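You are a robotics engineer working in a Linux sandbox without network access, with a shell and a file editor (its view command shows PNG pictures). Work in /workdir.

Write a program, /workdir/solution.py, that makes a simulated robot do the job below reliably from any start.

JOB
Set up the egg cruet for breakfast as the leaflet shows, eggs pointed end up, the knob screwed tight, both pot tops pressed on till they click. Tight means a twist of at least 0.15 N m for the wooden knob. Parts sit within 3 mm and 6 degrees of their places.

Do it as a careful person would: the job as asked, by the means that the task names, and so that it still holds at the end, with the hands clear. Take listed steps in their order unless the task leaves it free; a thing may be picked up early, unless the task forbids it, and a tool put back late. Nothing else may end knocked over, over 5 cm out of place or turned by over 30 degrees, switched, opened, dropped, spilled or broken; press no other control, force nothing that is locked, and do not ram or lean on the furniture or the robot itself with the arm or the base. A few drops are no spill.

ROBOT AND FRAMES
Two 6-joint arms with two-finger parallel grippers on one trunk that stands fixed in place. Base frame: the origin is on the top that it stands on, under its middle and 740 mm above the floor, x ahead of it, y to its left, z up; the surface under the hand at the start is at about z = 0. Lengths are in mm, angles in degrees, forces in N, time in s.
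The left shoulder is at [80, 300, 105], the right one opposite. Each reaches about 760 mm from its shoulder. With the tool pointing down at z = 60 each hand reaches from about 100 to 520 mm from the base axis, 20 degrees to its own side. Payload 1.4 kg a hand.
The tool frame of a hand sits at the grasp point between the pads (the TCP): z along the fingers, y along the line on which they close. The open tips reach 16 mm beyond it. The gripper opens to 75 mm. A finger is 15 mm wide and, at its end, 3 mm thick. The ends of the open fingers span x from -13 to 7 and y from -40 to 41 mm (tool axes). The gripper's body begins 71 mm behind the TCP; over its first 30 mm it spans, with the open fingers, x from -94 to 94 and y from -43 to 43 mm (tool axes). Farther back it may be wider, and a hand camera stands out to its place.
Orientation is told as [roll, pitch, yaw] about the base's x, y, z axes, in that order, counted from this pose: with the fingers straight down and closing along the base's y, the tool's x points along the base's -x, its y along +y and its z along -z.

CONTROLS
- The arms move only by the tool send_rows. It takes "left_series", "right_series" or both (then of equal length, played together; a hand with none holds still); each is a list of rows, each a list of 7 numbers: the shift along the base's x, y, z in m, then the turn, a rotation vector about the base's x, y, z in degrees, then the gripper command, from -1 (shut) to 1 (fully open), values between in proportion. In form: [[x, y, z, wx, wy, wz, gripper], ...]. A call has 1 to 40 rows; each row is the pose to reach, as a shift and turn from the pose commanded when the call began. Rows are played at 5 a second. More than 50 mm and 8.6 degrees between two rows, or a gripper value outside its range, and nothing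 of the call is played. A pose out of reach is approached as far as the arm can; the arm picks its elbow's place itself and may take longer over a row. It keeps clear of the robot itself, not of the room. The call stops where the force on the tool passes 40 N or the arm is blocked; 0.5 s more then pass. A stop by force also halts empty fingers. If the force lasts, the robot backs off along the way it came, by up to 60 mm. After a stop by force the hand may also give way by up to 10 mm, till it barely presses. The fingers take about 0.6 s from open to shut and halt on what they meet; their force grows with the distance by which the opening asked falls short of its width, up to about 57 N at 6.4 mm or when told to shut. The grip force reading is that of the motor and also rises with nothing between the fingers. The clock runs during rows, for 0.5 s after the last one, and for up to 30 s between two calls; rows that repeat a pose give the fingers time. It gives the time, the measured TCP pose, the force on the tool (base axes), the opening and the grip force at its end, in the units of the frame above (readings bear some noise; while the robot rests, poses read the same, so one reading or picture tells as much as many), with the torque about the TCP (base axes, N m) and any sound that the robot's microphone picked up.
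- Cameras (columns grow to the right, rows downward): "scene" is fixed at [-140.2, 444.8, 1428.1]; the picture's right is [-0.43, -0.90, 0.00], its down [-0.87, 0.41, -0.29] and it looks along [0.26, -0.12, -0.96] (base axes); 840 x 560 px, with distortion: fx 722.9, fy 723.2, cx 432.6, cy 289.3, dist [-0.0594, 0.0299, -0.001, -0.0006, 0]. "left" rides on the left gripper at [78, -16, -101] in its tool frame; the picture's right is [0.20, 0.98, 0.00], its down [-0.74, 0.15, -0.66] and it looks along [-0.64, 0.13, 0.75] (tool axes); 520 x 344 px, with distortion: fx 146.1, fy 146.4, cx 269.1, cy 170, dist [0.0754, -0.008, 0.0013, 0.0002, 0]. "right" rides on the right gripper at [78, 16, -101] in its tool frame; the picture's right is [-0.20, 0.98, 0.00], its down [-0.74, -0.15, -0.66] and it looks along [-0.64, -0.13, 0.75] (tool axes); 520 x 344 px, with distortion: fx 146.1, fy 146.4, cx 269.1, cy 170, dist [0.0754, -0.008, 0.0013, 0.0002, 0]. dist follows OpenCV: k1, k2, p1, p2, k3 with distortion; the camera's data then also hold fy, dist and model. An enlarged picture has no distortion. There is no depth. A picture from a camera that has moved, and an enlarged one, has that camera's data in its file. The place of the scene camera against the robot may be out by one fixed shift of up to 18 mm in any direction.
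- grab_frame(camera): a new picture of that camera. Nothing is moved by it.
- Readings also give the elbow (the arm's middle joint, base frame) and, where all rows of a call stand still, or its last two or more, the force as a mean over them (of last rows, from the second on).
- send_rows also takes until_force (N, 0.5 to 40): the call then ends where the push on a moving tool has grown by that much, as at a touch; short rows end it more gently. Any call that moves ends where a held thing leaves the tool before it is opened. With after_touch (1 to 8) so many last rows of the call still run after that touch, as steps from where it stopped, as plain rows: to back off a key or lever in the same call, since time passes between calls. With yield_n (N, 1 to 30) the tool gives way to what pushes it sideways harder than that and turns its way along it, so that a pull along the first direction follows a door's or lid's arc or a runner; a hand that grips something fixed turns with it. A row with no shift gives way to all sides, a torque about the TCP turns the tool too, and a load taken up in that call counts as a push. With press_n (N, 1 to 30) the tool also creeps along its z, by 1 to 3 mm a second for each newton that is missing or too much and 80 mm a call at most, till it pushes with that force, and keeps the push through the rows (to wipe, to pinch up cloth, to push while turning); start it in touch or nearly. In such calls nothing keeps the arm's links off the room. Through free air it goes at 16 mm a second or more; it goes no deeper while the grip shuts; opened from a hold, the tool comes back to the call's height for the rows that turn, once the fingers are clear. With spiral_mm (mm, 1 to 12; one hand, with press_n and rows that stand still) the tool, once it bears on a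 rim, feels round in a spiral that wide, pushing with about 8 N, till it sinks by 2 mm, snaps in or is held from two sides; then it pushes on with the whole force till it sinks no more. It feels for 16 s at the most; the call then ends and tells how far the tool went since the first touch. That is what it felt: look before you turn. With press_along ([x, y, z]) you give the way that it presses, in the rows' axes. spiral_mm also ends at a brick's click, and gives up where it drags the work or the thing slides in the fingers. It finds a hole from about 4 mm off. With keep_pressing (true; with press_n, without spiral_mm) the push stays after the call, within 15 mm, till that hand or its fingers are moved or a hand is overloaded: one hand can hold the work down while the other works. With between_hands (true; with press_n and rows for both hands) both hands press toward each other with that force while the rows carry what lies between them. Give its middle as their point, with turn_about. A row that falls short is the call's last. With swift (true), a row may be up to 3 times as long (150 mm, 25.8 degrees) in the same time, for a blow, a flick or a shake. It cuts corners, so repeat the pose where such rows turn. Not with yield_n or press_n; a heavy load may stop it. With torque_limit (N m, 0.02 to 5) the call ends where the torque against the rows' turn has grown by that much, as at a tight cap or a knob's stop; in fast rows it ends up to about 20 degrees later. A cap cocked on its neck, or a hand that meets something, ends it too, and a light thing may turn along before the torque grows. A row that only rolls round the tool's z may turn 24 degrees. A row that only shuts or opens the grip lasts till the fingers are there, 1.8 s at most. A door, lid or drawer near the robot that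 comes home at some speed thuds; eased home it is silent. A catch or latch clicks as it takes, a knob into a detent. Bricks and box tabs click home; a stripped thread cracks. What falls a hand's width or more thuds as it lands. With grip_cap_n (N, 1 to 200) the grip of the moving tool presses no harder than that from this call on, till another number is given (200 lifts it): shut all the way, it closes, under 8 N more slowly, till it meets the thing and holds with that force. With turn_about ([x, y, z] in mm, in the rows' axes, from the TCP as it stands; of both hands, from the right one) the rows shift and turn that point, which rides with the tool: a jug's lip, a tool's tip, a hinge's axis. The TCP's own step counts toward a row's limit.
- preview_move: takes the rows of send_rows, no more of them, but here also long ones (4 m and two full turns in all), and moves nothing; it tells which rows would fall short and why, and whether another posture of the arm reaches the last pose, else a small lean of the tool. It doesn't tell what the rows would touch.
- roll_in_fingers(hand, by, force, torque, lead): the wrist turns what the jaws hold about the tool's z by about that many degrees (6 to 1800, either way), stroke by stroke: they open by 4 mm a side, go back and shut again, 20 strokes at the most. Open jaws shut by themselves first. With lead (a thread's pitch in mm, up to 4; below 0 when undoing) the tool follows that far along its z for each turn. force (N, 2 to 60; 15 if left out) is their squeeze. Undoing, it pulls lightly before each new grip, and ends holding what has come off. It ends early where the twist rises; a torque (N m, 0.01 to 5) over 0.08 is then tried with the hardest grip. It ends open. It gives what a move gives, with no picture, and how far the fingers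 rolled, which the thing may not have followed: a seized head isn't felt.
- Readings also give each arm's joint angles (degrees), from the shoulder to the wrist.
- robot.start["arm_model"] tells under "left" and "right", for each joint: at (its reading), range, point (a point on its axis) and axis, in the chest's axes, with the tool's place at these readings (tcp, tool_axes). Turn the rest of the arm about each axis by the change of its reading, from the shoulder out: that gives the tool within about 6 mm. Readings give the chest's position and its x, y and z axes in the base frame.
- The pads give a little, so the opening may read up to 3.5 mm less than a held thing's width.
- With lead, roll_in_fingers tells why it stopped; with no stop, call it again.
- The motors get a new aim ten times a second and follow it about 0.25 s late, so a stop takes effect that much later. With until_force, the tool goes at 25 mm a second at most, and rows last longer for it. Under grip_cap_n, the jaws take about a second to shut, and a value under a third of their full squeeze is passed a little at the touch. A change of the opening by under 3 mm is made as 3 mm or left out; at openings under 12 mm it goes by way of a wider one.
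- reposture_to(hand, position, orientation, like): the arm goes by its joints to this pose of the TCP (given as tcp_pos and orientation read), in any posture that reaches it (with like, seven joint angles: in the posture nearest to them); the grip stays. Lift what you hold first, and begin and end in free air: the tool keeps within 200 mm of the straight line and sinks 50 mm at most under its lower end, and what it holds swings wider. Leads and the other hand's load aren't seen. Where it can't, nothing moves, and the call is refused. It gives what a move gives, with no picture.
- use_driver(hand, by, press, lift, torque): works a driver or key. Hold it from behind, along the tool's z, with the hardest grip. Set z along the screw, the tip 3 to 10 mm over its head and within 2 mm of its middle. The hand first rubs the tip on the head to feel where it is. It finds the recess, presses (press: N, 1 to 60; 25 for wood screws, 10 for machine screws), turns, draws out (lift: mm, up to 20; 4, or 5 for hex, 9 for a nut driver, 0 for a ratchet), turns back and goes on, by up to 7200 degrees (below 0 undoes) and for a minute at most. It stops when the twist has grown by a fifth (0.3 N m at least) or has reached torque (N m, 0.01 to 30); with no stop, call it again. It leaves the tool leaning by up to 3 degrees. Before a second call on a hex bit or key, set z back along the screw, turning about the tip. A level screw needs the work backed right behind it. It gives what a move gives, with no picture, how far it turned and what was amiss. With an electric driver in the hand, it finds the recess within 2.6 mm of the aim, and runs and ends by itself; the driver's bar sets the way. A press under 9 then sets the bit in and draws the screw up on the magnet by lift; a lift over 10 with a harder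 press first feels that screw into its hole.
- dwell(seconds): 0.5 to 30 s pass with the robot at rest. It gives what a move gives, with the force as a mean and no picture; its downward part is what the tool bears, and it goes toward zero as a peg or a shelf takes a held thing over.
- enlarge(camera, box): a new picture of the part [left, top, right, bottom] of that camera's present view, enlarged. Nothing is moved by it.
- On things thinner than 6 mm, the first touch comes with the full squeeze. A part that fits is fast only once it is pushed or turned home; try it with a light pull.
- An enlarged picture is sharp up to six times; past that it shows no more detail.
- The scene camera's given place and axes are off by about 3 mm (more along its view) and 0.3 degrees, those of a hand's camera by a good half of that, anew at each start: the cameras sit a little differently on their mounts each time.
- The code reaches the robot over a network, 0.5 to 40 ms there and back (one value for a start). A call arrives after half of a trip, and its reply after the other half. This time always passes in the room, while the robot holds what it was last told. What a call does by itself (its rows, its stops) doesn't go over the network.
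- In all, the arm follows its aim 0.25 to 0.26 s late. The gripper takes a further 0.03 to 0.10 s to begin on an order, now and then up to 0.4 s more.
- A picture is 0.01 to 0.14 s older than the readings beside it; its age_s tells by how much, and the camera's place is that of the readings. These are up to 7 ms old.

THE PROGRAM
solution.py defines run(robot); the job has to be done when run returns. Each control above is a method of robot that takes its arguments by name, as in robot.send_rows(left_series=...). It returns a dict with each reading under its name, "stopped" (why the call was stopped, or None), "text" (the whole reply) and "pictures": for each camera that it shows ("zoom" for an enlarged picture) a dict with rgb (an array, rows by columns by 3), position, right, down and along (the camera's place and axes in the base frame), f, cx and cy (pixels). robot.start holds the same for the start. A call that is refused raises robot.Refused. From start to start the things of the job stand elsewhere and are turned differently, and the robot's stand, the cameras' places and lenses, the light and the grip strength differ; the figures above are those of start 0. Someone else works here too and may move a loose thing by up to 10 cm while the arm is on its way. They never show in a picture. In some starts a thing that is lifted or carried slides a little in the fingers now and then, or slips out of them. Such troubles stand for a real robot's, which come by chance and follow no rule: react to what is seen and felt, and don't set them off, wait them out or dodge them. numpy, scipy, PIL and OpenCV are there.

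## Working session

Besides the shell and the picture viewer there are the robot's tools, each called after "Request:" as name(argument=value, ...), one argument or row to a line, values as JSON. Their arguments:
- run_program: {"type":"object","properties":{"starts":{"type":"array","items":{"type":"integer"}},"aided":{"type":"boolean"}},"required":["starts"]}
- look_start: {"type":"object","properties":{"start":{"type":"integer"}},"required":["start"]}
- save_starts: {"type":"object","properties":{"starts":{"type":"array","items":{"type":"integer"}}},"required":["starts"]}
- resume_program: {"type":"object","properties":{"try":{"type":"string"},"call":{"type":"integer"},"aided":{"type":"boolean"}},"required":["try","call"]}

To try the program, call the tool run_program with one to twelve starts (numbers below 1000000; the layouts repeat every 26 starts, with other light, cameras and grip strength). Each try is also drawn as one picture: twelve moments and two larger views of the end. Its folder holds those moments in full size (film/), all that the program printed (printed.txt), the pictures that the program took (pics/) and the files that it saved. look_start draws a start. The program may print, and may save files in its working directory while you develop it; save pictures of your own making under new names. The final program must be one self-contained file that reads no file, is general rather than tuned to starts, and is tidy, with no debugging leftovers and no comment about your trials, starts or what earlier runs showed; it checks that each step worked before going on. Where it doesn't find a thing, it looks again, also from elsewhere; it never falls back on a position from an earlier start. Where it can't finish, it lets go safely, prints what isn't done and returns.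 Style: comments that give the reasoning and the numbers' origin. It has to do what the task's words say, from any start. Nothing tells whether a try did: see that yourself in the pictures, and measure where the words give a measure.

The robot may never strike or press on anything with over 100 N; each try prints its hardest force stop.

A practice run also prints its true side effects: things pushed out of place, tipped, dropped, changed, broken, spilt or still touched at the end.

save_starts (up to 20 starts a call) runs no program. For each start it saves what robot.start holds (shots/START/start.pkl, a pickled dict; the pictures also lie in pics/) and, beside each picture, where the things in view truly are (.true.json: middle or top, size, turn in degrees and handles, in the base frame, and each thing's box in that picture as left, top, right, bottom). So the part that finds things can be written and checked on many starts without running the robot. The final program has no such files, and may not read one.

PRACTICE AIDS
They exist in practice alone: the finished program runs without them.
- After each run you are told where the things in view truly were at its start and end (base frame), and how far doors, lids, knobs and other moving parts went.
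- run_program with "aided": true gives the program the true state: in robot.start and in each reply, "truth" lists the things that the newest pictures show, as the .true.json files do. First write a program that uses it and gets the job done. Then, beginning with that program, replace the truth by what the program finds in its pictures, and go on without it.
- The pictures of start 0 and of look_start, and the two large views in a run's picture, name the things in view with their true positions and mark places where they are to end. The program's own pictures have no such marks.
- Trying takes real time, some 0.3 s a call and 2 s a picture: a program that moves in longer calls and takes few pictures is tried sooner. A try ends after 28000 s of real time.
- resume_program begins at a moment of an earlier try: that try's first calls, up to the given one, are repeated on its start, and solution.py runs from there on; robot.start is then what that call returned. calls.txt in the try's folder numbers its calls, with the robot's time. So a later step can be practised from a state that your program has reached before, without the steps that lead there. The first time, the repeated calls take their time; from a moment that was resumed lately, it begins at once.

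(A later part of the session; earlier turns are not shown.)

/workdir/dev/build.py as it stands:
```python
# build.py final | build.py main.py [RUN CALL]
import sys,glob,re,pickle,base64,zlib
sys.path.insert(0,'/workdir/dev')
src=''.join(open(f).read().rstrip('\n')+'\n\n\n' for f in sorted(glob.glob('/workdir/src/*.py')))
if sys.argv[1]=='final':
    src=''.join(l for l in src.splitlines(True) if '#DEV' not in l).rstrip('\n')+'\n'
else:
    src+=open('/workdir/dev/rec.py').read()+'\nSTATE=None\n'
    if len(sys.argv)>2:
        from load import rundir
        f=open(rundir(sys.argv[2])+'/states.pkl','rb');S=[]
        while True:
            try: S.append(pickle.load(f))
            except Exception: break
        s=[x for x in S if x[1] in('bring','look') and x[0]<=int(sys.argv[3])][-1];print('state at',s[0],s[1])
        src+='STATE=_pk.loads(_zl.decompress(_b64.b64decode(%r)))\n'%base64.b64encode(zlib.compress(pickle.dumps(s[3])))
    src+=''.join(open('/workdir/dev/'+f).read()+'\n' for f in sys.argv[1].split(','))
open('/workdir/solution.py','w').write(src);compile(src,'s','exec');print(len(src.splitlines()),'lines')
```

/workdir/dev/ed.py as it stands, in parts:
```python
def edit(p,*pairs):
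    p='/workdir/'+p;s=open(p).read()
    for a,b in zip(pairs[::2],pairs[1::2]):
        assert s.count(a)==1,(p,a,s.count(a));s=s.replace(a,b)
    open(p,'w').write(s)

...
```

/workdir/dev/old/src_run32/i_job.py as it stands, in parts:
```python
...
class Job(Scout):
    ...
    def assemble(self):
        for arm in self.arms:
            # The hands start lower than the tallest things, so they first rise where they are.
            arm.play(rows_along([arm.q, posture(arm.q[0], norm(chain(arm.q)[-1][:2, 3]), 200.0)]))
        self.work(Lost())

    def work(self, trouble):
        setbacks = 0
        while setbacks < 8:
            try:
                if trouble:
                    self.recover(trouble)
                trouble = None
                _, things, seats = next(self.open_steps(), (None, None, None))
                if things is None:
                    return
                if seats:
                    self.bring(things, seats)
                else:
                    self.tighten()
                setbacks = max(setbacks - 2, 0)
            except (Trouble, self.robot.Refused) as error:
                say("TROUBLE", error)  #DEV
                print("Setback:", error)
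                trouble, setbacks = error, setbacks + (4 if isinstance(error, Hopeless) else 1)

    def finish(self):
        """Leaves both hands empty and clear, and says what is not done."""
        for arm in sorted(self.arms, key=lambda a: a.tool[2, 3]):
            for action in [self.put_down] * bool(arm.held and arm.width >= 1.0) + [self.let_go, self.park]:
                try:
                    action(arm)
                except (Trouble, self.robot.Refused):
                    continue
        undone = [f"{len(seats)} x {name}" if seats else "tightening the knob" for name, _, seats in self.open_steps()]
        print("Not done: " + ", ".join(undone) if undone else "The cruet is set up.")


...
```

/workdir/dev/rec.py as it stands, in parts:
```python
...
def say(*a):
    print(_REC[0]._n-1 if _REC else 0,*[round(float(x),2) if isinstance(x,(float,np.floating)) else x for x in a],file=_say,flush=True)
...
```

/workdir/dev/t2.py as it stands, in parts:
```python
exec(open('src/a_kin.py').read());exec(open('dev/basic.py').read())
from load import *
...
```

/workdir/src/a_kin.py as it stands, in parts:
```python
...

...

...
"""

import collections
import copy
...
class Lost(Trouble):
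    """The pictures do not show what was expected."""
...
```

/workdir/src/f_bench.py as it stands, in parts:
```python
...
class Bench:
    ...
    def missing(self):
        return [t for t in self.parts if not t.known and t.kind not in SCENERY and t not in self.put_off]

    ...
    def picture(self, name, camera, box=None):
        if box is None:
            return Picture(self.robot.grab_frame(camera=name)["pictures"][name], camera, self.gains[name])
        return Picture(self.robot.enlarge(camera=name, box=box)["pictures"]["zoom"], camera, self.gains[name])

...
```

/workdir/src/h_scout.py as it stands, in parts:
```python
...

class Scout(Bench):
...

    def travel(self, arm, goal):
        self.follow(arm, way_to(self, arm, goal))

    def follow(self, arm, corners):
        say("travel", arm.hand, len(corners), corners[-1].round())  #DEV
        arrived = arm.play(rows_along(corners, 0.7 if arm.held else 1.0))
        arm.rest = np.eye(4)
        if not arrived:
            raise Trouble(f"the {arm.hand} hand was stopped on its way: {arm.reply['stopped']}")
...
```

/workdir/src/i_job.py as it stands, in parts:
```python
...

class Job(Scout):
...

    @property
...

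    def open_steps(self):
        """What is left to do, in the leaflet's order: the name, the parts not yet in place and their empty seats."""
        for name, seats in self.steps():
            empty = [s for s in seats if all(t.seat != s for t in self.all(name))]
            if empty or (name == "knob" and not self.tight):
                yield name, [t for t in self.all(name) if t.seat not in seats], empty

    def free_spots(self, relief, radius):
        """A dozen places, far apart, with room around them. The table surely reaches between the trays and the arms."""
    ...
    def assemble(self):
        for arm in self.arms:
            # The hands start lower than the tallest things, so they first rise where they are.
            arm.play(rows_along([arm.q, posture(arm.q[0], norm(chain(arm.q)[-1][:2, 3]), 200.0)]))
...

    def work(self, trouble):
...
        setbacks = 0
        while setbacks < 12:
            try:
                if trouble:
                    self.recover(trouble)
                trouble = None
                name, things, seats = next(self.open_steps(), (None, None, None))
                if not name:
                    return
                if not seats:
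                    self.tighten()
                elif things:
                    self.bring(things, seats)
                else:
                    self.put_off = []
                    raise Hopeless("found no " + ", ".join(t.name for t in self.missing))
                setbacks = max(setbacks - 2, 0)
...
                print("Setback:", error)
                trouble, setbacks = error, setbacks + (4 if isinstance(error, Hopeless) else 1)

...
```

```bash
cd /workdir && cat > /tmp/e2.py <<'EOF'
exec(open('dev/ed.py').read())
s=open('src/a_kin.py').read()
if not s.startswith('"""'):
    doc='''"""Sets up the egg cruet in the leaflet's order: column, cups, pots, pot tops, eggs, gallery, knob, spoons.

Every part has a model, whose edges are searched for in the pictures and then fitted to them. The arms' readings are
off by more than the parts' play, so each picture of a hand's camera also tells where that hand truly is. A hand is
steered by eye onto each part, and with the part over its seat; each step is checked by the jaws' opening, by how far
the part went down, by sound, and by a last picture. What slips or is moved is searched for and taken up again.

Lengths are in mm, angles in degrees, forces in N.
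"""

'''
    open('src/a_kin.py','w').write(doc+s)
edit('src/i_job.py',
'''        self.work(Lost())

    def work(self, trouble):
        setbacks = 0
''',
'''        self.work(Lost("nothing has been found yet"))

    def work(self, trouble):
        """Does step after step, and gives up only when the setbacks far outnumber the successes."""
        setbacks = 0
''',
'''            except (Trouble, self.robot.Refused) as error:
                say("TROUBLE", error)  #DEV
''',
'''            except self.mishaps as error:
                say("TROUBLE", error, "" if isinstance(error, Trouble) else __import__("traceback").format_exc())  #DEV
''',
'''                except (Trouble, self.robot.Refused):
                    continue
''',
'''                except self.mishaps as error:
                    print("Setback:", error)
''',
'''class Job(Scout):
''',
'''class Job(Scout):
    """The steps of the leaflet, and what to do when one goes wrong."""

    @property
    def mishaps(self):
        """What another try may put right. The last three come from fitting shapes to a picture that shows next to nothing."""
        return Trouble, self.robot.Refused, ValueError, IndexError, cv2.error

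''')
edit('src/h_scout.py','''class Scout(Bench):
''','''class Scout(Bench):
    """Takes the arms from place to place, and the cameras to where they can find what is missing."""

''')
EOF
python /tmp/e2.py && cat dev/m_full.py && cat dev/m_survey.py && cat dev/m_drop.py && cat dev/rec.py
```

```text
def run(robot):
    import traceback,resource
    robot=Rec(robot);job=Job(robot)
    try:
        if STATE: load_state(job,STATE);job.work(Lost() if job.missing else None)
        else: job.assemble()
        job.finish()
    except Exception: say(traceback.format_exc());print('CRASH')
    robot.state(job,'bring','end');say("cpu",_time.process_time(),resource.getrusage(0).ru_maxrss//1024,"MB")
def run(robot):
    import traceback,resource
    robot=Rec(robot);job=Job(robot)
    try:
        for arm in job.arms: arm.play(rows_along([arm.q, posture(arm.q[0], norm(chain(arm.q)[-1][:2, 3]), 200.0)]))
        job.survey()
    except Exception: say(traceback.format_exc());print('CRASH')
    robot.state(job,'bring','end');say('cpu',_time.process_time(),resource.getrusage(0).ru_maxrss//1024,'MB')
class Clumsy(Job):
    """practice only: lets parts go in mid air, and mislays the base in its own mind, to try the recovery"""
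    def follow(s,arm,corners):
        if arm.held and arm.held.kind in s.drops:
            s.drops.remove(arm.held.kind);name=arm.held.name
            arm.play(rows_along(corners,.7)[:s.rng.integers(3,9)]);say('DROP',name,(arm.tool@arm.in_hand)[:3,3])
            arm.set_jaws(arm.width+12);arm.set_jaws(0.);arm.rest=np.eye(4)
            raise Slipped(f'the {name} has slipped out')
        Job.follow(s,arm,corners)
    def place(s,move):
        if move.thing.kind==s.shove:
            s.shove=None;b=s.one('base');a=s.rng.uniform(2,4.3);d=s.rng.uniform(30,90)
            m=moved(b.pose,np.array([d*np.cos(a),d*np.sin(a),0,0,0,s.rng.uniform(-20,20)]))@inv(b.pose);say('SHOVE',change(b.pose,m@b.pose))
            for t in s.parts:
                if t.root is b: t.pose=m@t.pose
            move=plan(s,move.thing,move.goal)._replace(seat=move.goal)
        Job.place(s,move)
def run(robot):
    import traceback,resource
    robot=Rec(robot);job=Clumsy(robot);job.rng=rng=np.random.default_rng(int(abs(sum(robot.start['pictures']['scene']['position']))*100))
    job.drops=[k for k in GRIPS if rng.random()<(.7 if k=='spoon' else .35)];job.shove=rng.choice(['cup','pot','egg','column',None,None,None,None]);say('DROPS',job.drops,job.shove)
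    try:
        job.assemble()
        job.finish()
    except Exception: say(traceback.format_exc());print('CRASH')
    robot.state(job,'bring','end');say("cpu",_time.process_time(),resource.getrusage(0).ru_maxrss//1024,"MB")

import pickle as _pk, time as _time, base64 as _b64, zlib as _zl
np.set_printoptions(precision=2,suppress=True,linewidth=250)
_say=open('say.txt','w');_REC=[]
def say(*a):
    print(_REC[0]._n-1 if _REC else 0,*[round(float(x),2) if isinstance(x,(float,np.floating)) else x for x in a],file=_say,flush=True)
def _thing(t,T):
    s=t.seat
    return dict(kind=t.kind,name=t.name,pose=t.pose,doubt=t.doubt,extra={k:v for k,v in vars(t).items() if k not in('kind','name','pose','doubt','solids','parent','seat')},
                seat=s and (T.index(s.host) if s.host in T else -1,s.local,s.depth))
def dump_state(b):
    T=b.parts
    return dict(things=[_thing(t,T) for t in T],arms=[dict({k:v for k,v in vars(a).items() if k not in('robot','reply','held','album')},held=T.index(a.held) if a.held else None) for a in b.arms],
                more={k:(('T',v.pose,v.doubt) if isinstance(v,Thing) else v) for k,v in vars(b).items() if k in KEEP})
KEEP=('eye','stand','vacated','shunned','ring_shades','tight')
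def load_state(b,S,pose=False):
    b.parts=[Thing(d['kind'],d['pose'],d['doubt'],name=d['name']) for d in S['things']]
    for t,d in zip(b.parts,S['things']):
        vars(t).update(d['extra'])
        if d['seat']: t.seat=Seat(b.parts[d['seat'][0]] if d['seat'][0]>=0 else b.stand,*d['seat'][1:])
    for a,d in zip(b.arms,S['arms']):
        vars(a).update({k:v for k,v in d.items() if pose or k not in('q','width','force','torque')});a.held=None if d['held'] is None else b.parts[d['held']]
    for k,v in S['more'].items():
        if isinstance(v,tuple) and v[0]=='T': getattr(b,k).pose,getattr(b,k).doubt=v[1:]
        else: setattr(b,k,v)
class Rec:
    """development only: records calls and replies"""
    def __init__(self, robot):
        self._r=robot; self.start=robot.start; self.Refused=robot.Refused; self._f=open('log.pkl','wb'); self._s=open('states.pkl','wb'); self._n=0; self.tag=''
        self._put('start',{},robot.start);_REC.append(self)
        if STATE:
            P={c:self.grab_frame(camera=c) for c in('scene','left','right')};self.start=dict(self.dwell(seconds=.5),pictures={c:r['pictures'][c] for c,r in P.items()})
    def _put(self,name,kw,r):
        d={k:v for k,v in r.items() if k!='pictures'}
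        d['pictures']={c:{k:v for k,v in p.items() if k!='rgb'} for c,p in (r.get('pictures') or {}).items()}
        _pk.dump((self._n,name,kw,d,self.tag),self._f); self._f.flush(); self._n+=1
    def state(self,b,what,*args):
        _pk.dump((self._n-1,what,args,dump_state(b)),self._s);self._s.flush()
    def cands(self,kind,found,n):
        _pk.dump((self._n-1,'cands',(kind,n),[(t.score,t.colour,t.pose.copy()) for t in found]),self._s)
    def fitted(self,pictures,things,screens):
        _pk.dump((self._n-1,'fitted',(len(pictures),pictures[0].camera.pose,screens[0].pose),[(t.kind,t.pose,t.name,t.score,t.count) for t in things]),self._s);self._s.flush()
    def __getattr__(self,name):
        def call(**kw):
            assert self._n<2600,'too long'
            r=getattr(self._r,name)(**kw); self._put(name,kw,r); return r
        return call
```

```bash
cd /workdir && export OMP_NUM_THREADS=1 && python dev/build.py final && grep -n "say(\|DEV\|robot.state" solution.py; cp solution.py dev/old/solution_run36.py; rm -rf dev/old/src_run36; cp -r src dev/old/src_run36
```

```text
2060 lines
```

Request:
run_program(
  starts=[225,228],
)

```text
start 225: the program ran to its end; ended at 1348 s after 1038 calls; force stops 0; side effects: none; picture: runs/036_start225/film.png
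truly, at the start (base frame, mm): cruet base middle [327.0, 125.0, 63.0], turned -91.0 degrees; column middle [442.0, 325.0, 45.0], turned -87.0 degrees; teal egg cup middle [126.0, 456.0, 23.0], turned -51.0 degrees; boiled egg middle [339.0, 491.0, 32.0], turned -87.0 degrees; teal egg cup middle [271.0, 445.0, 27.0], turned 79.0 degrees; boiled egg middle [343.0, 406.0, 32.0], turned -87.0 degrees; teal egg cup middle [252.0, 316.0, 27.0], turned -87.0 degrees; boiled egg middle [434.0, 495.0, 32.0], turned -87.0 degrees; teal egg cup middle [347.0, 321.0, 27.0], turned -87.0 degrees; boiled egg middle [438.0, 410.0, 32.0], turned -87.0 degrees; salt pot middle [357.0, -200.0, 31.0], turned -89.0 degrees; pepper pot middle [358.0, -266.0, 31.0], turned -89.0 degrees; spoon gallery middle [340.0, -107.0, 13.0], turned -77.0 degrees; egg spoon middle [445.0, -99.0, 61.0], turned -89.0 degrees; egg spoon middle [446.0, -149.0, 61.0], turned -89.0 degrees; egg spoon middle [447.0, -199.0, 61.0], turned -89.0 degrees
truly, at the end (base frame, mm): cruet base middle [327.0, 125.0, 63.0], turned -91.0 degrees; column middle [327.0, 125.0, 55.0], turned -119.0 degrees; teal egg cup middle [280.0, 173.0, 37.0], turned 158.0 degrees; boiled egg middle [375.0, 76.0, 67.0], turned -147.0 degrees; teal egg cup middle [376.0, 171.0, 37.0], turned 46.0 degrees; boiled egg middle [280.0, 173.0, 67.0], turned -135.0 degrees; teal egg cup middle [374.0, 76.0, 37.0], turned -165.0 degrees; boiled egg middle [376.0, 171.0, 67.0], turned -150.0 degrees; teal egg cup middle [278.0, 78.0, 37.0], turned 166.0 degrees; boiled egg middle [279.0, 77.0, 67.0], turned -134.0 degrees; salt pot middle [328.0, 223.0, 41.0], turned -61.0 degrees; pepper pot middle [325.0, 27.0, 41.0], turned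 -31.0 degrees; spoon gallery middle [327.0, 125.0, 104.0], turned -1.0 degrees; egg spoon middle [327.0, 160.0, 83.0], turned 179.0 degrees; egg spoon middle [327.0, 88.0, 83.0], turned -1.0 degrees; egg spoon middle [291.0, 126.0, 83.0], turned -91.0 degrees
The cruet is set up.

start 228: the program ran to its end; ended at 1419 s after 1126 calls; force stops 0; side effects: none; picture: runs/036_start228/film.png
truly, at the start (base frame, mm): cruet base middle [276.0, -167.0, 63.0], turned -178.0 degrees; column middle [430.0, 22.0, 45.0], turned -90.0 degrees; teal egg cup middle [172.0, 248.0, 23.0], turned 76.0 degrees; boiled egg middle [335.0, 192.0, 32.0], turned -90.0 degrees; teal egg cup middle [134.0, 51.0, 23.0], turned -79.0 degrees; boiled egg middle [335.0, 107.0, 32.0], turned -90.0 degrees; teal egg cup middle [240.0, 22.0, 27.0], turned -90.0 degrees; boiled egg middle [430.0, 192.0, 32.0], turned -90.0 degrees; teal egg cup middle [335.0, 22.0, 27.0], turned -90.0 degrees; boiled egg middle [430.0, 107.0, 32.0], turned -90.0 degrees; salt pot middle [350.0, -498.0, 31.0], turned -90.0 degrees; pepper pot middle [350.0, -564.0, 31.0], turned -90.0 degrees; spoon gallery middle [335.0, -405.0, 13.0], turned -78.0 degrees; egg spoon middle [440.0, -398.0, 61.0], turned -90.0 degrees; egg spoon middle [440.0, -448.0, 61.0], turned -90.0 degrees; egg spoon middle [440.0, -498.0, 61.0], turned -90.0 degrees
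truly, at the end (base frame, mm): cruet base middle [276.0, -167.0, 63.0], turned -178.0 degrees; column middle [276.0, -167.0, 55.0], turned -28.0 degrees; teal egg cup middle [322.0, -118.0, 37.0], turned -147.0 degrees; boiled egg middle [226.0, -122.0, 67.0], turned -133.0 degrees; teal egg cup middle [226.0, -120.0, 37.0], turned 1.0 degrees; boiled egg middle [231.0, -217.0, 67.0], turned -87.0 degrees; teal egg cup middle [230.0, -217.0, 37.0], turned -89.0 degrees; boiled egg middle [322.0, -118.0, 67.0], turned -132.0 degrees; teal egg cup middle [326.0, -213.0, 37.0], turned -134.0 degrees; boiled egg middle [326.0, -214.0, 67.0], turned -88.0 degrees; salt pot middle [374.0, -164.0, 41.0], turned -13.0 degrees; pepper pot middle [178.0, -171.0, 41.0], turned 47.0 degrees; spoon gallery middle [276.0, -167.0, 104.0], turned -88.0 degrees; egg spoon middle [276.0, -131.0, 83.0], turned -178.0 degrees; egg spoon middle [313.0, -166.0, 83.0], turned 91.0 degrees; egg spoon middle [278.0, -204.0, 83.0], turned 1.0 degrees
Setback: the cup has slipped out
The cruet is set up.
```

View /workdir/runs/036_start228/film.png

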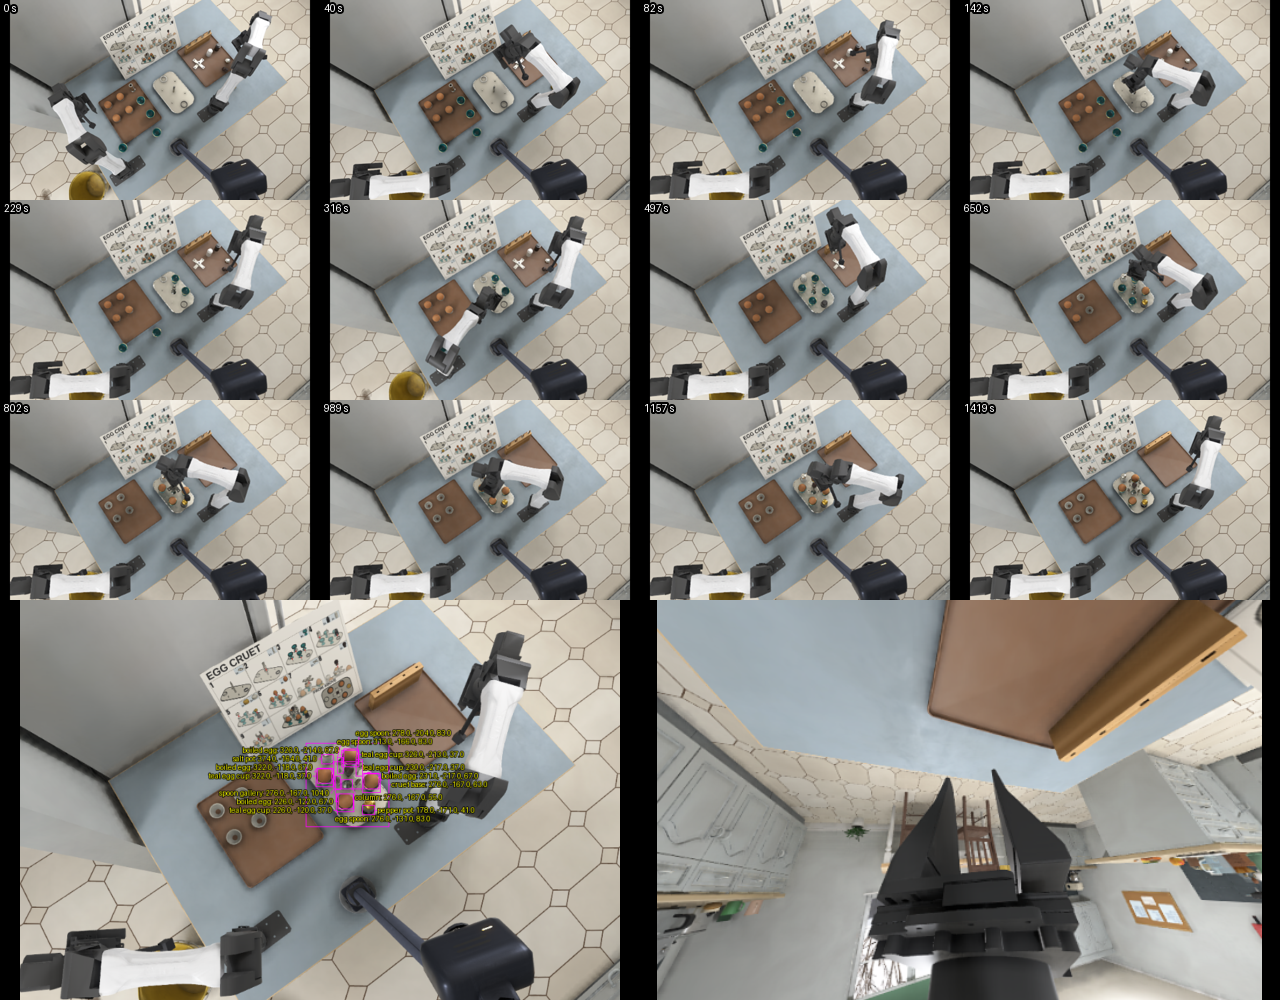

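```bash
cd /workdir && ls runs/036_start228 runs/036_start228/film && ls dev
```

```text
runs/036_start228:
calls.txt
film
film.png
pics
printed.txt
solution.py

runs/036_start228/film:
00_0s.png
01_40s.png
02_82s.png
03_142s.png
04_229s.png
05_316s.png
06_497s.png
07_650s.png
08_802s.png
09_989s.png
10_1157s.png
11_1419s.png
G.json
ba.pkl
ba_load.py
basic.py
bowl.py
build.py
cal_8_16.pkl
cal_8_42.pkl
cal_8_68.pkl
cmd.py
e1.py
e10.py
e11.py
e2.py
e3.py
e4.py
e5.py
e6.py
e7.py
e8.py
e9.py
ed.py
geo.py
lag.py
lag2.py
lag3.py
lib.py
load.py
m_drop.py
m_full.py
m_prev.py
m_survey.py
mont.py
moved.py
old
planview.py
rec.py
replay.py
sh.py
slid.py
stats.py
t1.py
t10.py
t11.py
t12.py
t13.py
t14.py
t15.py
t16.py
t17.py
t18.py
t19.py
t2.py
t20.py
t21.py
t22.py
t23.py
t24.py
t25.py
t26.py
t27.py
t28.py
t29.py
t3.py
t30.py
t31.py
t32.py
t33.py
t34.py
t35.py
t36.py
t37.py
t38.py
t4.py
t40.py
t41.py
t42.py
t43.py
t44.py
t45.py
t5.py
t6.py
t7.py
t8.py
t9.py
tip.py
v
view.py
w16.py
```

```bash
cd /workdir && export OMP_NUM_THREADS=1 && python dev/build.py m_full.py && df -h . | tail -1 && du -sh runs
```

```text
2163 lines
/dev/vda        252G   13G   70G  15% /
11G	runs
```

Request:
run_program(
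  starts=[229,230,231,232,233,234,235,236,237,238],
)

```text
start 229: the program ran to its end; ended at 1385 s after 1090 calls; force stops 0; side effects: none; picture: runs/037_start229/film.png
truly, at the start (base frame, mm): cruet base middle [315.0, 121.0, 63.0], turned 178.0 degrees; column middle [430.0, 322.0, 45.0], turned -90.0 degrees; teal egg cup middle [81.0, 456.0, 23.0], turned 90.0 degrees; boiled egg middle [335.0, 492.0, 32.0], turned -90.0 degrees; teal egg cup middle [266.0, 430.0, 27.0], turned -37.0 degrees; boiled egg middle [335.0, 407.0, 32.0], turned -90.0 degrees; teal egg cup middle [240.0, 322.0, 27.0], turned -90.0 degrees; boiled egg middle [430.0, 492.0, 32.0], turned -90.0 degrees; teal egg cup middle [335.0, 322.0, 27.0], turned -90.0 degrees; boiled egg middle [430.0, 407.0, 32.0], turned -90.0 degrees; salt pot middle [350.0, -198.0, 31.0], turned -90.0 degrees; pepper pot middle [350.0, -264.0, 31.0], turned -90.0 degrees; spoon gallery middle [335.0, -105.0, 13.0], turned -78.0 degrees; egg spoon middle [440.0, -98.0, 61.0], turned -90.0 degrees; egg spoon middle [440.0, -148.0, 61.0], turned -90.0 degrees; egg spoon middle [440.0, -198.0, 61.0], turned -90.0 degrees
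truly, at the end (base frame, mm): cruet base middle [315.0, 121.0, 63.0], turned 178.0 degrees; column middle [315.0, 121.0, 55.0], turned -138.0 degrees; teal egg cup middle [269.0, 171.0, 37.0], turned 28.0 degrees; boiled egg middle [266.0, 74.0, 67.0], turned -167.0 degrees; teal egg cup middle [265.0, 74.0, 37.0], turned -175.0 degrees; boiled egg middle [268.0, 171.0, 67.0], turned -138.0 degrees; teal egg cup middle [361.0, 71.0, 37.0], turned -167.0 degrees; boiled egg middle [361.0, 71.0, 67.0], turned -152.0 degrees; teal egg cup middle [365.0, 166.0, 37.0], turned -92.0 degrees; boiled egg middle [365.0, 166.0, 67.0], turned -136.0 degrees; salt pot middle [413.0, 116.0, 41.0], turned -65.0 degrees; pepper pot middle [217.0, 124.0, 41.0], turned -32.0 degrees; spoon gallery middle [315.0, 120.0, 104.0], turned -2.0 degrees; egg spoon middle [315.0, 156.0, 83.0], turned 178.0 degrees; egg spoon middle [314.0, 84.0, 83.0], turned -2.0 degrees; egg spoon middle [279.0, 122.0, 83.0], turned -92.0 degrees
Setback: the salt is not where it was
The cruet is set up.

start 230: the program ran to its end; ended at 1445 s after 1163 calls; force stops 0; side effects: none; picture: runs/037_start230/film.png
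truly, at the start (base frame, mm): cruet base middle [365.0, 27.0, 63.0], turned -91.0 degrees; column middle [408.0, 216.0, 45.0], turned -90.0 degrees; boiled egg middle [314.0, 386.0, 32.0], turned -90.0 degrees; teal egg cup middle [218.0, 301.0, 27.0], turned -90.0 degrees; boiled egg middle [313.0, 301.0, 32.0], turned -90.0 degrees; teal egg cup middle [218.0, 216.0, 27.0], turned -90.0 degrees; boiled egg middle [409.0, 386.0, 32.0], turned -90.0 degrees; teal egg cup middle [313.0, 216.0, 27.0], turned -90.0 degrees; boiled egg middle [408.0, 301.0, 32.0], turned -90.0 degrees; salt pot middle [362.0, -299.0, 31.0], turned -92.0 degrees; pepper pot middle [359.0, -365.0, 31.0], turned -92.0 degrees; spoon gallery middle [350.0, -206.0, 13.0], turned -80.0 degrees; egg spoon middle [455.0, -202.0, 61.0], turned -92.0 degrees; egg spoon middle [453.0, -252.0, 61.0], turned -92.0 degrees; egg spoon middle [452.0, -302.0, 61.0], turned -92.0 degrees; egg spoon middle [450.0, -352.0, 61.0], turned -92.0 degrees
truly, at the end (base frame, mm): cruet base middle [365.0, 27.0, 63.0], turned -91.0 degrees; column middle [366.0, 26.0, 55.0], turned -135.0 degrees; teal egg cup middle [414.0, 74.0, 37.0], turned 43.0 degrees; boiled egg middle [415.0, 73.0, 67.0], turned -166.0 degrees; teal egg cup middle [318.0, 75.0, 37.0], turned 179.0 degrees; boiled egg middle [315.0, -20.0, 67.0], turned -109.0 degrees; teal egg cup middle [412.0, -23.0, 37.0], turned -136.0 degrees; boiled egg middle [317.0, 75.0, 67.0], turned -166.0 degrees; teal egg cup middle [316.0, -21.0, 37.0], turned 178.0 degrees; boiled egg middle [413.0, -23.0, 67.0], turned -122.0 degrees; salt pot middle [367.0, 124.0, 41.0], turned -68.0 degrees; pepper pot middle [364.0, -71.0, 41.0], turned -49.0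 degrees; spoon gallery middle [365.0, 27.0, 104.0], turned -91.0 degrees; egg spoon middle [330.0, 28.0, 83.0], turned -91.0 degrees; egg spoon middle [402.0, 26.0, 83.0], turned 88.0 degrees; egg spoon middle [365.0, 62.0, 83.0], turned 179.0 degrees
The cruet is set up.

start 231: the program ran to its end; ended at 1535 s after 1283 calls; force stops 0; side effects: none; picture: runs/037_start231/film.png
truly, at the start (base frame, mm): cruet base middle [300.0, 159.0, 63.0], turned -87.0 degrees; column middle [387.0, 366.0, 45.0], turned -89.0 degrees; teal egg cup middle [197.0, 549.0, 27.0], turned -176.0 degrees; boiled egg middle [289.0, 534.0, 32.0], turned -89.0 degrees; teal egg cup middle [192.0, 435.0, 27.0], turned -122.0 degrees; boiled egg middle [291.0, 449.0, 32.0], turned -89.0 degrees; teal egg cup middle [197.0, 363.0, 27.0], turned -89.0 degrees; boiled egg middle [384.0, 536.0, 32.0], turned -89.0 degrees; teal egg cup middle [292.0, 364.0, 27.0], turned -89.0 degrees; boiled egg middle [386.0, 451.0, 32.0], turned -89.0 degrees; salt pot middle [300.0, -148.0, 31.0], turned -90.0 degrees; pepper pot middle [300.0, -214.0, 31.0], turned -90.0 degrees; spoon gallery middle [285.0, -55.0, 13.0], turned -78.0 degrees; egg spoon middle [390.0, -48.0, 61.0], turned -90.0 degrees; egg spoon middle [390.0, -98.0, 61.0], turned -90.0 degrees; egg spoon middle [390.0, -148.0, 61.0], turned -90.0 degrees
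truly, at the end (base frame, mm): cruet base middle [300.0, 158.0, 63.0], turned -87.0 degrees; column middle [301.0, 158.0, 55.0], turned -178.0 degrees; teal egg cup middle [346.0, 208.0, 37.0], turned 127.0 degrees; boiled egg middle [250.0, 204.0, 67.0], turned -176.0 degrees; teal egg cup middle [250.0, 204.0, 37.0], turned 105.0 degrees; boiled egg middle [351.0, 112.0, 67.0], turned -131.0 degrees; teal egg cup middle [351.0, 113.0, 37.0], turned -85.0 degrees; boiled egg middle [346.0, 207.0, 67.0], turned -145.0 degrees; teal egg cup middle [255.0, 108.0, 37.0], turned 154.0 degrees; boiled egg middle [256.0, 107.0, 67.0], turned -176.0 degrees; salt pot middle [296.0, 256.0, 41.0], turned -27.0 degrees; pepper pot middle [305.0, 60.0, 41.0], turned -57.0 degrees; spoon gallery middle [300.0, 158.0, 104.0], turned 3.0 degrees; egg spoon middle [298.0, 194.0, 83.0], turned -177.0 degrees; egg spoon middle [264.0, 156.0, 83.0], turned -88.0 degrees; egg spoon middle [303.0, 122.0, 83.0], turned 3.0 degrees
Setback: the knob does not go down its thread
The cruet is set up.

start 232: the program ran to its end; ended at 1455 s after 1133 calls; force stops 0; side effects: none; picture: runs/037_start232/film.png
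truly, at the start (base frame, mm): cruet base middle [333.0, 109.0, 63.0], turned -88.0 degrees; column middle [415.0, 301.0, 45.0], turned -93.0 degrees; boiled egg middle [330.0, 477.0, 32.0], turned -93.0 degrees; teal egg cup middle [230.0, 397.0, 27.0], turned -93.0 degrees; boiled egg middle [325.0, 392.0, 32.0], turned -93.0 degrees; teal egg cup middle [225.0, 313.0, 27.0], turned -93.0 degrees; boiled egg middle [425.0, 471.0, 32.0], turned -93.0 degrees; teal egg cup middle [320.0, 307.0, 27.0], turned -93.0 degrees; boiled egg middle [420.0, 386.0, 32.0], turned -93.0 degrees; salt pot middle [350.0, -198.0, 31.0], turned -90.0 degrees; pepper pot middle [350.0, -264.0, 31.0], turned -90.0 degrees; spoon gallery middle [335.0, -105.0, 13.0], turned -78.0 degrees; egg spoon middle [440.0, -98.0, 61.0], turned -90.0 degrees; egg spoon middle [440.0, -148.0, 61.0], turned -90.0 degrees; egg spoon middle [440.0, -198.0, 61.0], turned -90.0 degrees; egg spoon middle [440.0, -248.0, 61.0], turned -90.0 degrees
truly, at the end (base frame, mm): cruet base middle [333.0, 109.0, 63.0], turned -88.0 degrees; column middle [333.0, 110.0, 55.0], turned -138.0 degrees; teal egg cup middle [380.0, 159.0, 37.0], turned -136.0 degrees; boiled egg middle [380.0, 159.0, 67.0], turned -151.0 degrees; teal egg cup middle [382.0, 63.0, 37.0], turned 164.0 degrees; boiled egg middle [286.0, 59.0, 67.0], turned -149.0 degrees; teal egg cup middle [284.0, 156.0, 37.0], turned -76.0 degrees; boiled egg middle [284.0, 156.0, 67.0], turned -155.0 degrees; teal egg cup middle [286.0, 60.0, 37.0], turned 164.0 degrees; boiled egg middle [382.0, 63.0, 67.0], turned -152.0 degrees; salt pot middle [330.0, 207.0, 41.0], turned -58.0 degrees; pepper pot middle [336.0, 11.0, 41.0], turned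 -21.0 degrees; spoon gallery middle [333.0, 109.0, 104.0], turned -178.0 degrees; egg spoon middle [332.0, 144.0, 83.0], turned -179.0 degrees; egg spoon middle [335.0, 73.0, 83.0], turned 2.0 degrees; egg spoon middle [297.0, 107.0, 83.0], turned -88.0 degrees
Setback: the pepper has slipped out
Setback: the right hand does not come to its mark
Setback: the gold has turned in the fingers
The cruet is set up.

start 233: the program ran to its end; ended at 554 s after 348 calls; force stops 0; side effects: none; picture: runs/037_start233/film.png
truly, at the start (base frame, mm): cruet base middle [352.0, 158.0, 63.0], turned 97.0 degrees; column middle [379.0, 359.0, 45.0], turned -92.0 degrees; teal egg cup middle [169.0, 527.0, 27.0], turned 29.0 degrees; boiled egg middle [290.0, 533.0, 32.0], turned -92.0 degrees; teal egg cup middle [192.0, 451.0, 27.0], turned -92.0 degrees; boiled egg middle [287.0, 448.0, 32.0], turned -92.0 degrees; boiled egg middle [385.0, 529.0, 32.0], turned -92.0 degrees; teal egg cup middle [284.0, 363.0, 27.0], turned -92.0 degrees; boiled egg middle [382.0, 444.0, 32.0], turned -92.0 degrees; salt pot middle [300.0, -148.0, 31.0], turned -90.0 degrees; pepper pot middle [300.0, -214.0, 31.0], turned -90.0 degrees; spoon gallery middle [285.0, -55.0, 13.0], turned -78.0 degrees; egg spoon middle [390.0, -48.0, 61.0], turned -90.0 degrees; egg spoon middle [390.0, -98.0, 61.0], turned -90.0 degrees; egg spoon middle [390.0, -148.0, 61.0], turned -90.0 degrees; egg spoon middle [390.0, -198.0, 61.0], turned -90.0 degrees
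truly, at the end (base frame, mm): cruet base middle [352.0, 158.0, 63.0], turned 97.0 degrees; column middle [331.0, 80.0, 26.0], turned 147.0 degrees; teal egg cup middle [169.0, 527.0, 27.0], turned 29.0 degrees; boiled egg middle [290.0, 533.0, 32.0], turned -92.0 degrees; teal egg cup middle [192.0, 451.0, 27.0], turned -92.0 degrees; boiled egg middle [287.0, 448.0, 32.0], turned -92.0 degrees; teal egg cup middle [189.0, 366.0, 27.0], turned -92.0 degrees; boiled egg middle [385.0, 529.0, 32.0], turned -92.0 degrees; teal egg cup middle [284.0, 363.0, 27.0], turned -92.0 degrees; boiled egg middle [382.0, 444.0, 32.0], turned -92.0 degrees; salt pot middle [300.0, -148.0, 31.0], turned -90.0 degrees; pepper pot middle [300.0, -214.0, 31.0], turned -90.0 degrees; spoon gallery middle [285.0, -55.0, 13.0], turned -78.0 degrees; egg spoon middle [390.0, -48.0, 61.0], turned -90.0 degrees; egg spoon middle [390.0, -98.0, 61.0], turned -90.0 degrees; egg spoon middle [390.0, -148.0, 61.0], turned -90.0 degrees
Setback: the column has slipped out
Setback: no hand can bring the column to its place
Setback: no hand can bring the column to its place
Setback: no hand can bring the column to its place
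Not done: 1 x column, 4 x cup, 1 x salt, 1 x pepper, 1 x silver, 1 x gold, 4 x egg, 1 x gallery, 1 x knob, 4 x spoon

start 234: the program ran to its end; ended at 1487 s after 1157 calls; force stops 0; side effects: none; picture: runs/037_start234/film.png
truly, at the start (base frame, mm): cruet base middle [337.0, 216.0, 63.0], turned -90.0 degrees; column middle [440.0, 412.0, 45.0], turned -89.0 degrees; teal egg cup middle [217.0, 580.0, 27.0], turned 98.0 degrees; boiled egg middle [342.0, 580.0, 32.0], turned -89.0 degrees; teal egg cup middle [143.0, 479.0, 23.0], turned 40.0 degrees; boiled egg middle [343.0, 495.0, 32.0], turned -89.0 degrees; teal egg cup middle [250.0, 408.0, 27.0], turned -89.0 degrees; boiled egg middle [437.0, 582.0, 32.0], turned -89.0 degrees; teal egg cup middle [345.0, 410.0, 27.0], turned -89.0 degrees; boiled egg middle [438.0, 497.0, 32.0], turned -89.0 degrees; salt pot middle [350.0, -98.0, 31.0], turned -90.0 degrees; pepper pot middle [350.0, -164.0, 31.0], turned -90.0 degrees; spoon gallery middle [335.0, -5.0, 13.0], turned -78.0 degrees; egg spoon middle [440.0, 2.0, 61.0], turned -90.0 degrees; egg spoon middle [440.0, -48.0, 61.0], turned -90.0 degrees; egg spoon middle [440.0, -98.0, 61.0], turned -90.0 degrees
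truly, at the end (base frame, mm): cruet base middle [337.0, 216.0, 63.0], turned -90.0 degrees; column middle [337.0, 216.0, 55.0], turned -120.0 degrees; teal egg cup middle [288.0, 264.0, 37.0], turned 8.0 degrees; boiled egg middle [385.0, 167.0, 67.0], turned -148.0 degrees; teal egg cup middle [384.0, 264.0, 37.0], turned -68.0 degrees; boiled egg middle [289.0, 166.0, 67.0], turned -179.0 degrees; teal egg cup middle [385.0, 168.0, 37.0], turned -119.0 degrees; boiled egg middle [383.0, 263.0, 67.0], turned -161.0 degrees; teal egg cup middle [289.0, 167.0, 37.0], turned -88.0 degrees; boiled egg middle [289.0, 263.0, 67.0], turned -146.0 degrees; salt pot middle [336.0, 314.0, 41.0], turned -46.0 degrees; pepper pot middle [338.0, 118.0, 41.0], turned -45.0 degrees; spoon gallery middle [336.0, 216.0, 104.0], turned 0.0 degrees; egg spoon middle [337.0, 252.0, 83.0], turned -180.0 degrees; egg spoon middle [301.0, 215.0, 83.0], turned -91.0 degrees; egg spoon middle [337.0, 180.0, 83.0], turned 0.0 degrees
The cruet is set up.

start 235: the program ran to its end; ended at 1456 s after 1162 calls; force stops 0; side effects: none; picture: runs/037_start235/film.png
truly, at the start (base frame, mm): cruet base middle [368.0, 221.0, 63.0], turned -93.0 degrees; column middle [430.0, 422.0, 45.0], turned -90.0 degrees; teal egg cup middle [122.0, 578.0, 23.0], turned 81.0 degrees; boiled egg middle [335.0, 592.0, 32.0], turned -90.0 degrees; teal egg cup middle [131.0, 501.0, 23.0], turned 70.0 degrees; boiled egg middle [335.0, 507.0, 32.0], turned -90.0 degrees; teal egg cup middle [240.0, 422.0, 27.0], turned -90.0 degrees; boiled egg middle [430.0, 592.0, 32.0], turned -90.0 degrees; teal egg cup middle [335.0, 422.0, 27.0], turned -90.0 degrees; boiled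 egg middle [430.0, 507.0, 32.0], turned -90.0 degrees; salt pot middle [350.0, -98.0, 31.0], turned -90.0 degrees; pepper pot middle [350.0, -164.0, 31.0], turned -90.0 degrees; spoon gallery middle [335.0, -5.0, 13.0], turned -78.0 degrees; egg spoon middle [440.0, 2.0, 61.0], turned -90.0 degrees; egg spoon middle [440.0, -48.0, 61.0], turned -90.0 degrees; egg spoon middle [440.0, -98.0, 61.0], turned -90.0 degrees
truly, at the end (base frame, mm): cruet base middle [368.0, 221.0, 63.0], turned -93.0 degrees; column middle [369.0, 221.0, 55.0], turned -168.0 degrees; teal egg cup middle [318.0, 175.0, 37.0], turned 33.0 degrees; boiled egg middle [322.0, 270.0, 67.0], turned -123.0 degrees; teal egg cup middle [419.0, 266.0, 37.0], turned 22.0 degrees; boiled egg middle [418.0, 267.0, 67.0], turned -168.0 degrees; teal egg cup middle [414.0, 170.0, 37.0], turned -122.0 degrees; boiled egg middle [415.0, 170.0, 67.0], turned -168.0 degrees; teal egg cup middle [323.0, 270.0, 37.0], turned -148.0 degrees; boiled egg middle [317.0, 175.0, 67.0], turned 178.0 degrees; salt pot middle [373.0, 318.0, 41.0], turned -34.0 degrees; pepper pot middle [364.0, 123.0, 41.0], turned -63.0 degrees; spoon gallery middle [368.0, 221.0, 104.0], turned -2.0 degrees; egg spoon middle [370.0, 256.0, 83.0], turned 177.0 degrees; egg spoon middle [333.0, 221.0, 83.0], turned -93.0 degrees; egg spoon middle [368.0, 184.0, 83.0], turned -2.0 degrees
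Setback: the cup is not where it was
The cruet is set up.

start 236: the program ran to its end; ended at 1294 s after 993 calls; force stops 0; side effects: none; picture: runs/037_start236/film.png
truly, at the start (base frame, mm): cruet base middle [299.0, 152.0, 63.0], turned -174.0 degrees; column middle [426.0, 316.0, 45.0], turned -90.0 degrees; teal egg cup middle [66.0, 457.0, 23.0], turned 67.0 degrees; boiled egg middle [329.0, 485.0, 32.0], turned -90.0 degrees; teal egg cup middle [218.0, 386.0, 27.0], turned 39.0 degrees; boiled egg middle [330.0, 400.0, 32.0], turned -90.0 degrees; teal egg cup middle [236.0, 314.0, 27.0], turned -90.0 degrees; boiled egg middle [424.0, 486.0, 32.0], turned -90.0 degrees; teal egg cup middle [331.0, 315.0, 27.0], turned -90.0 degrees; boiled egg middle [425.0, 401.0, 32.0], turned -90.0 degrees; salt pot middle [350.0, -198.0, 31.0], turned -90.0 degrees; pepper pot middle [350.0, -264.0, 31.0], turned -90.0 degrees; spoon gallery middle [335.0, -105.0, 13.0], turned -78.0 degrees; egg spoon middle [440.0, -98.0, 61.0], turned -90.0 degrees; egg spoon middle [440.0, -148.0, 61.0], turned -90.0 degrees; egg spoon middle [440.0, -198.0, 61.0], turned -90.0 degrees
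truly, at the end (base frame, mm): cruet base middle [299.0, 152.0, 63.0], turned -174.0 degrees; column middle [298.0, 153.0, 55.0], turned -113.0 degrees; teal egg cup middle [352.0, 110.0, 37.0], turned 13.0 degrees; boiled egg middle [246.0, 195.0, 67.0], turned -128.0 degrees; teal egg cup middle [246.0, 195.0, 37.0], turned 1.0 degrees; boiled egg middle [351.0, 110.0, 67.0], turned -129.0 degrees; teal egg cup middle [341.0, 205.0, 37.0], turned -39.0 degrees; boiled egg middle [256.0, 100.0, 67.0], turned -172.0 degrees; teal egg cup middle [256.0, 99.0, 37.0], turned 172.0 degrees; boiled egg middle [341.0, 205.0, 67.0], turned -143.0 degrees; salt pot middle [396.0, 163.0, 41.0], turned -99.0 degrees; pepper pot middle [201.0, 141.0, 41.0], turned -23.0 degrees; spoon gallery middle [299.0, 152.0, 104.0], turned 6.0 degrees; egg spoon middle [295.0, 187.0, 83.0], turned -175.0 degrees; egg spoon middle [303.0, 117.0, 83.0], turned 5.0 degrees; egg spoon middle [263.0, 149.0, 83.0], turned -84.0 degrees
The cruet is set up.

start 237: the program ran to its end; ended at 1389 s after 1084 calls; force stops 0; side effects: none; picture: runs/037_start237/film.png
truly, at the start (base frame, mm): cruet base middle [340.0, -87.0, 63.0], turned -91.0 degrees; column middle [430.0, 122.0, 45.0], turned -90.0 degrees; teal egg cup middle [226.0, 314.0, 27.0], turned 175.0 degrees; boiled egg middle [335.0, 292.0, 32.0], turned -90.0 degrees; teal egg cup middle [113.0, 147.0, 23.0], turned -65.0 degrees; boiled egg middle [335.0, 207.0, 32.0], turned -90.0 degrees; teal egg cup middle [240.0, 122.0, 27.0], turned -90.0 degrees; boiled egg middle [430.0, 292.0, 32.0], turned -90.0 degrees; teal egg cup middle [335.0, 122.0, 27.0], turned -90.0 degrees; boiled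 egg middle [430.0, 207.0, 32.0], turned -90.0 degrees; salt pot middle [350.0, -398.0, 31.0], turned -90.0 degrees; pepper pot middle [350.0, -464.0, 31.0], turned -90.0 degrees; spoon gallery middle [335.0, -305.0, 13.0], turned -78.0 degrees; egg spoon middle [440.0, -298.0, 61.0], turned -90.0 degrees; egg spoon middle [440.0, -348.0, 61.0], turned -90.0 degrees; egg spoon middle [440.0, -398.0, 61.0], turned -90.0 degrees
truly, at the end (base frame, mm): cruet base middle [248.0, -64.0, 63.0], turned -86.0 degrees; column middle [247.0, -64.0, 55.0], turned -131.0 degrees; teal egg cup middle [203.0, -116.0, 37.0], turned 120.0 degrees; boiled egg middle [203.0, -116.0, 67.0], turned 169.0 degrees; teal egg cup middle [196.0, -20.0, 37.0], turned -105.0 degrees; boiled egg middle [196.0, -21.0, 67.0], turned -146.0 degrees; teal egg cup middle [299.0, -108.0, 37.0], turned -162.0 degrees; boiled egg middle [298.0, -109.0, 67.0], turned -116.0 degrees; teal egg cup middle [291.0, -13.0, 37.0], turned -55.0 degrees; boiled egg middle [291.0, -13.0, 67.0], turned -115.0 degrees; salt pot middle [241.0, 33.0, 41.0], turned -11.0 degrees; pepper pot middle [255.0, -162.0, 41.0], turned -42.0 degrees; spoon gallery middle [248.0, -64.0, 104.0], turned 4.0 degrees; egg spoon middle [245.0, -29.0, 83.0], turned -176.0 degrees; egg spoon middle [211.0, -68.0, 83.0], turned -86.0 degrees; egg spoon middle [251.0, -101.0, 83.0], turned 4.0 degrees
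Setback: the base is not where it was
The cruet is set up.

start 238: the program ran to its end; ended at 1428 s after 1106 calls; force stops 0; side effects: none; picture: runs/037_start238/film.png
truly, at the start (base frame, mm): cruet base middle [258.0, -142.0, 63.0], turned 173.0 degrees; column middle [430.0, 22.0, 45.0], turned -90.0 degrees; teal egg cup middle [129.0, 182.0, 23.0], turned 131.0 degrees; boiled egg middle [335.0, 192.0, 32.0], turned -90.0 degrees; teal egg cup middle [123.0, 89.0, 23.0], turned -17.0 degrees; boiled egg middle [335.0, 107.0, 32.0], turned -90.0 degrees; teal egg cup middle [240.0, 22.0, 27.0], turned -90.0 degrees; boiled egg middle [430.0, 192.0, 32.0], turned -90.0 degrees; teal egg cup middle [335.0, 22.0, 27.0], turned -90.0 degrees; boiled egg middle [430.0, 107.0, 32.0], turned -90.0 degrees; salt pot middle [350.0, -498.0, 31.0], turned -90.0 degrees; pepper pot middle [350.0, -564.0, 31.0], turned -90.0 degrees; spoon gallery middle [335.0, -405.0, 13.0], turned -78.0 degrees; egg spoon middle [440.0, -398.0, 61.0], turned -90.0 degrees; egg spoon middle [440.0, -448.0, 61.0], turned -90.0 degrees; egg spoon middle [440.0, -498.0, 61.0], turned -90.0 degrees
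truly, at the end (base frame, mm): cruet base middle [260.0, -239.0, 63.0], turned 171.0 degrees; column middle [261.0, -240.0, 55.0], turned -54.0 degrees; teal egg cup middle [300.0, -294.0, 37.0], turned 60.0 degrees; boiled egg middle [300.0, -295.0, 67.0], turned -129.0 degrees; teal egg cup middle [316.0, -200.0, 37.0], turned 65.0 degrees; boiled egg middle [206.0, -279.0, 67.0], turned 155.0 degrees; teal egg cup middle [221.0, -184.0, 37.0], turned -69.0 degrees; boiled egg middle [220.0, -185.0, 67.0], turned -159.0 degrees; teal egg cup middle [206.0, -278.0, 37.0], turned -84.0 degrees; boiled egg middle [317.0, -201.0, 67.0], turned -175.0 degrees; salt pot middle [358.0, -255.0, 41.0], turned -24.0 degrees; pepper pot middle [163.0, -224.0, 41.0], turned 95.0 degrees; spoon gallery middle [261.0, -239.0, 104.0], turned -100.0 degrees; egg spoon middle [267.0, -203.0, 83.0], turned 171.0 degrees; egg spoon middle [225.0, -233.0, 83.0], turned -100.0 degrees; egg spoon middle [254.0, -274.0, 83.0], turned -10.0 degrees
Setback: the base is not where it was
Setback: the gold has slipped out
Setback: the right hand did not get where it was sent
The cruet is set up.
```

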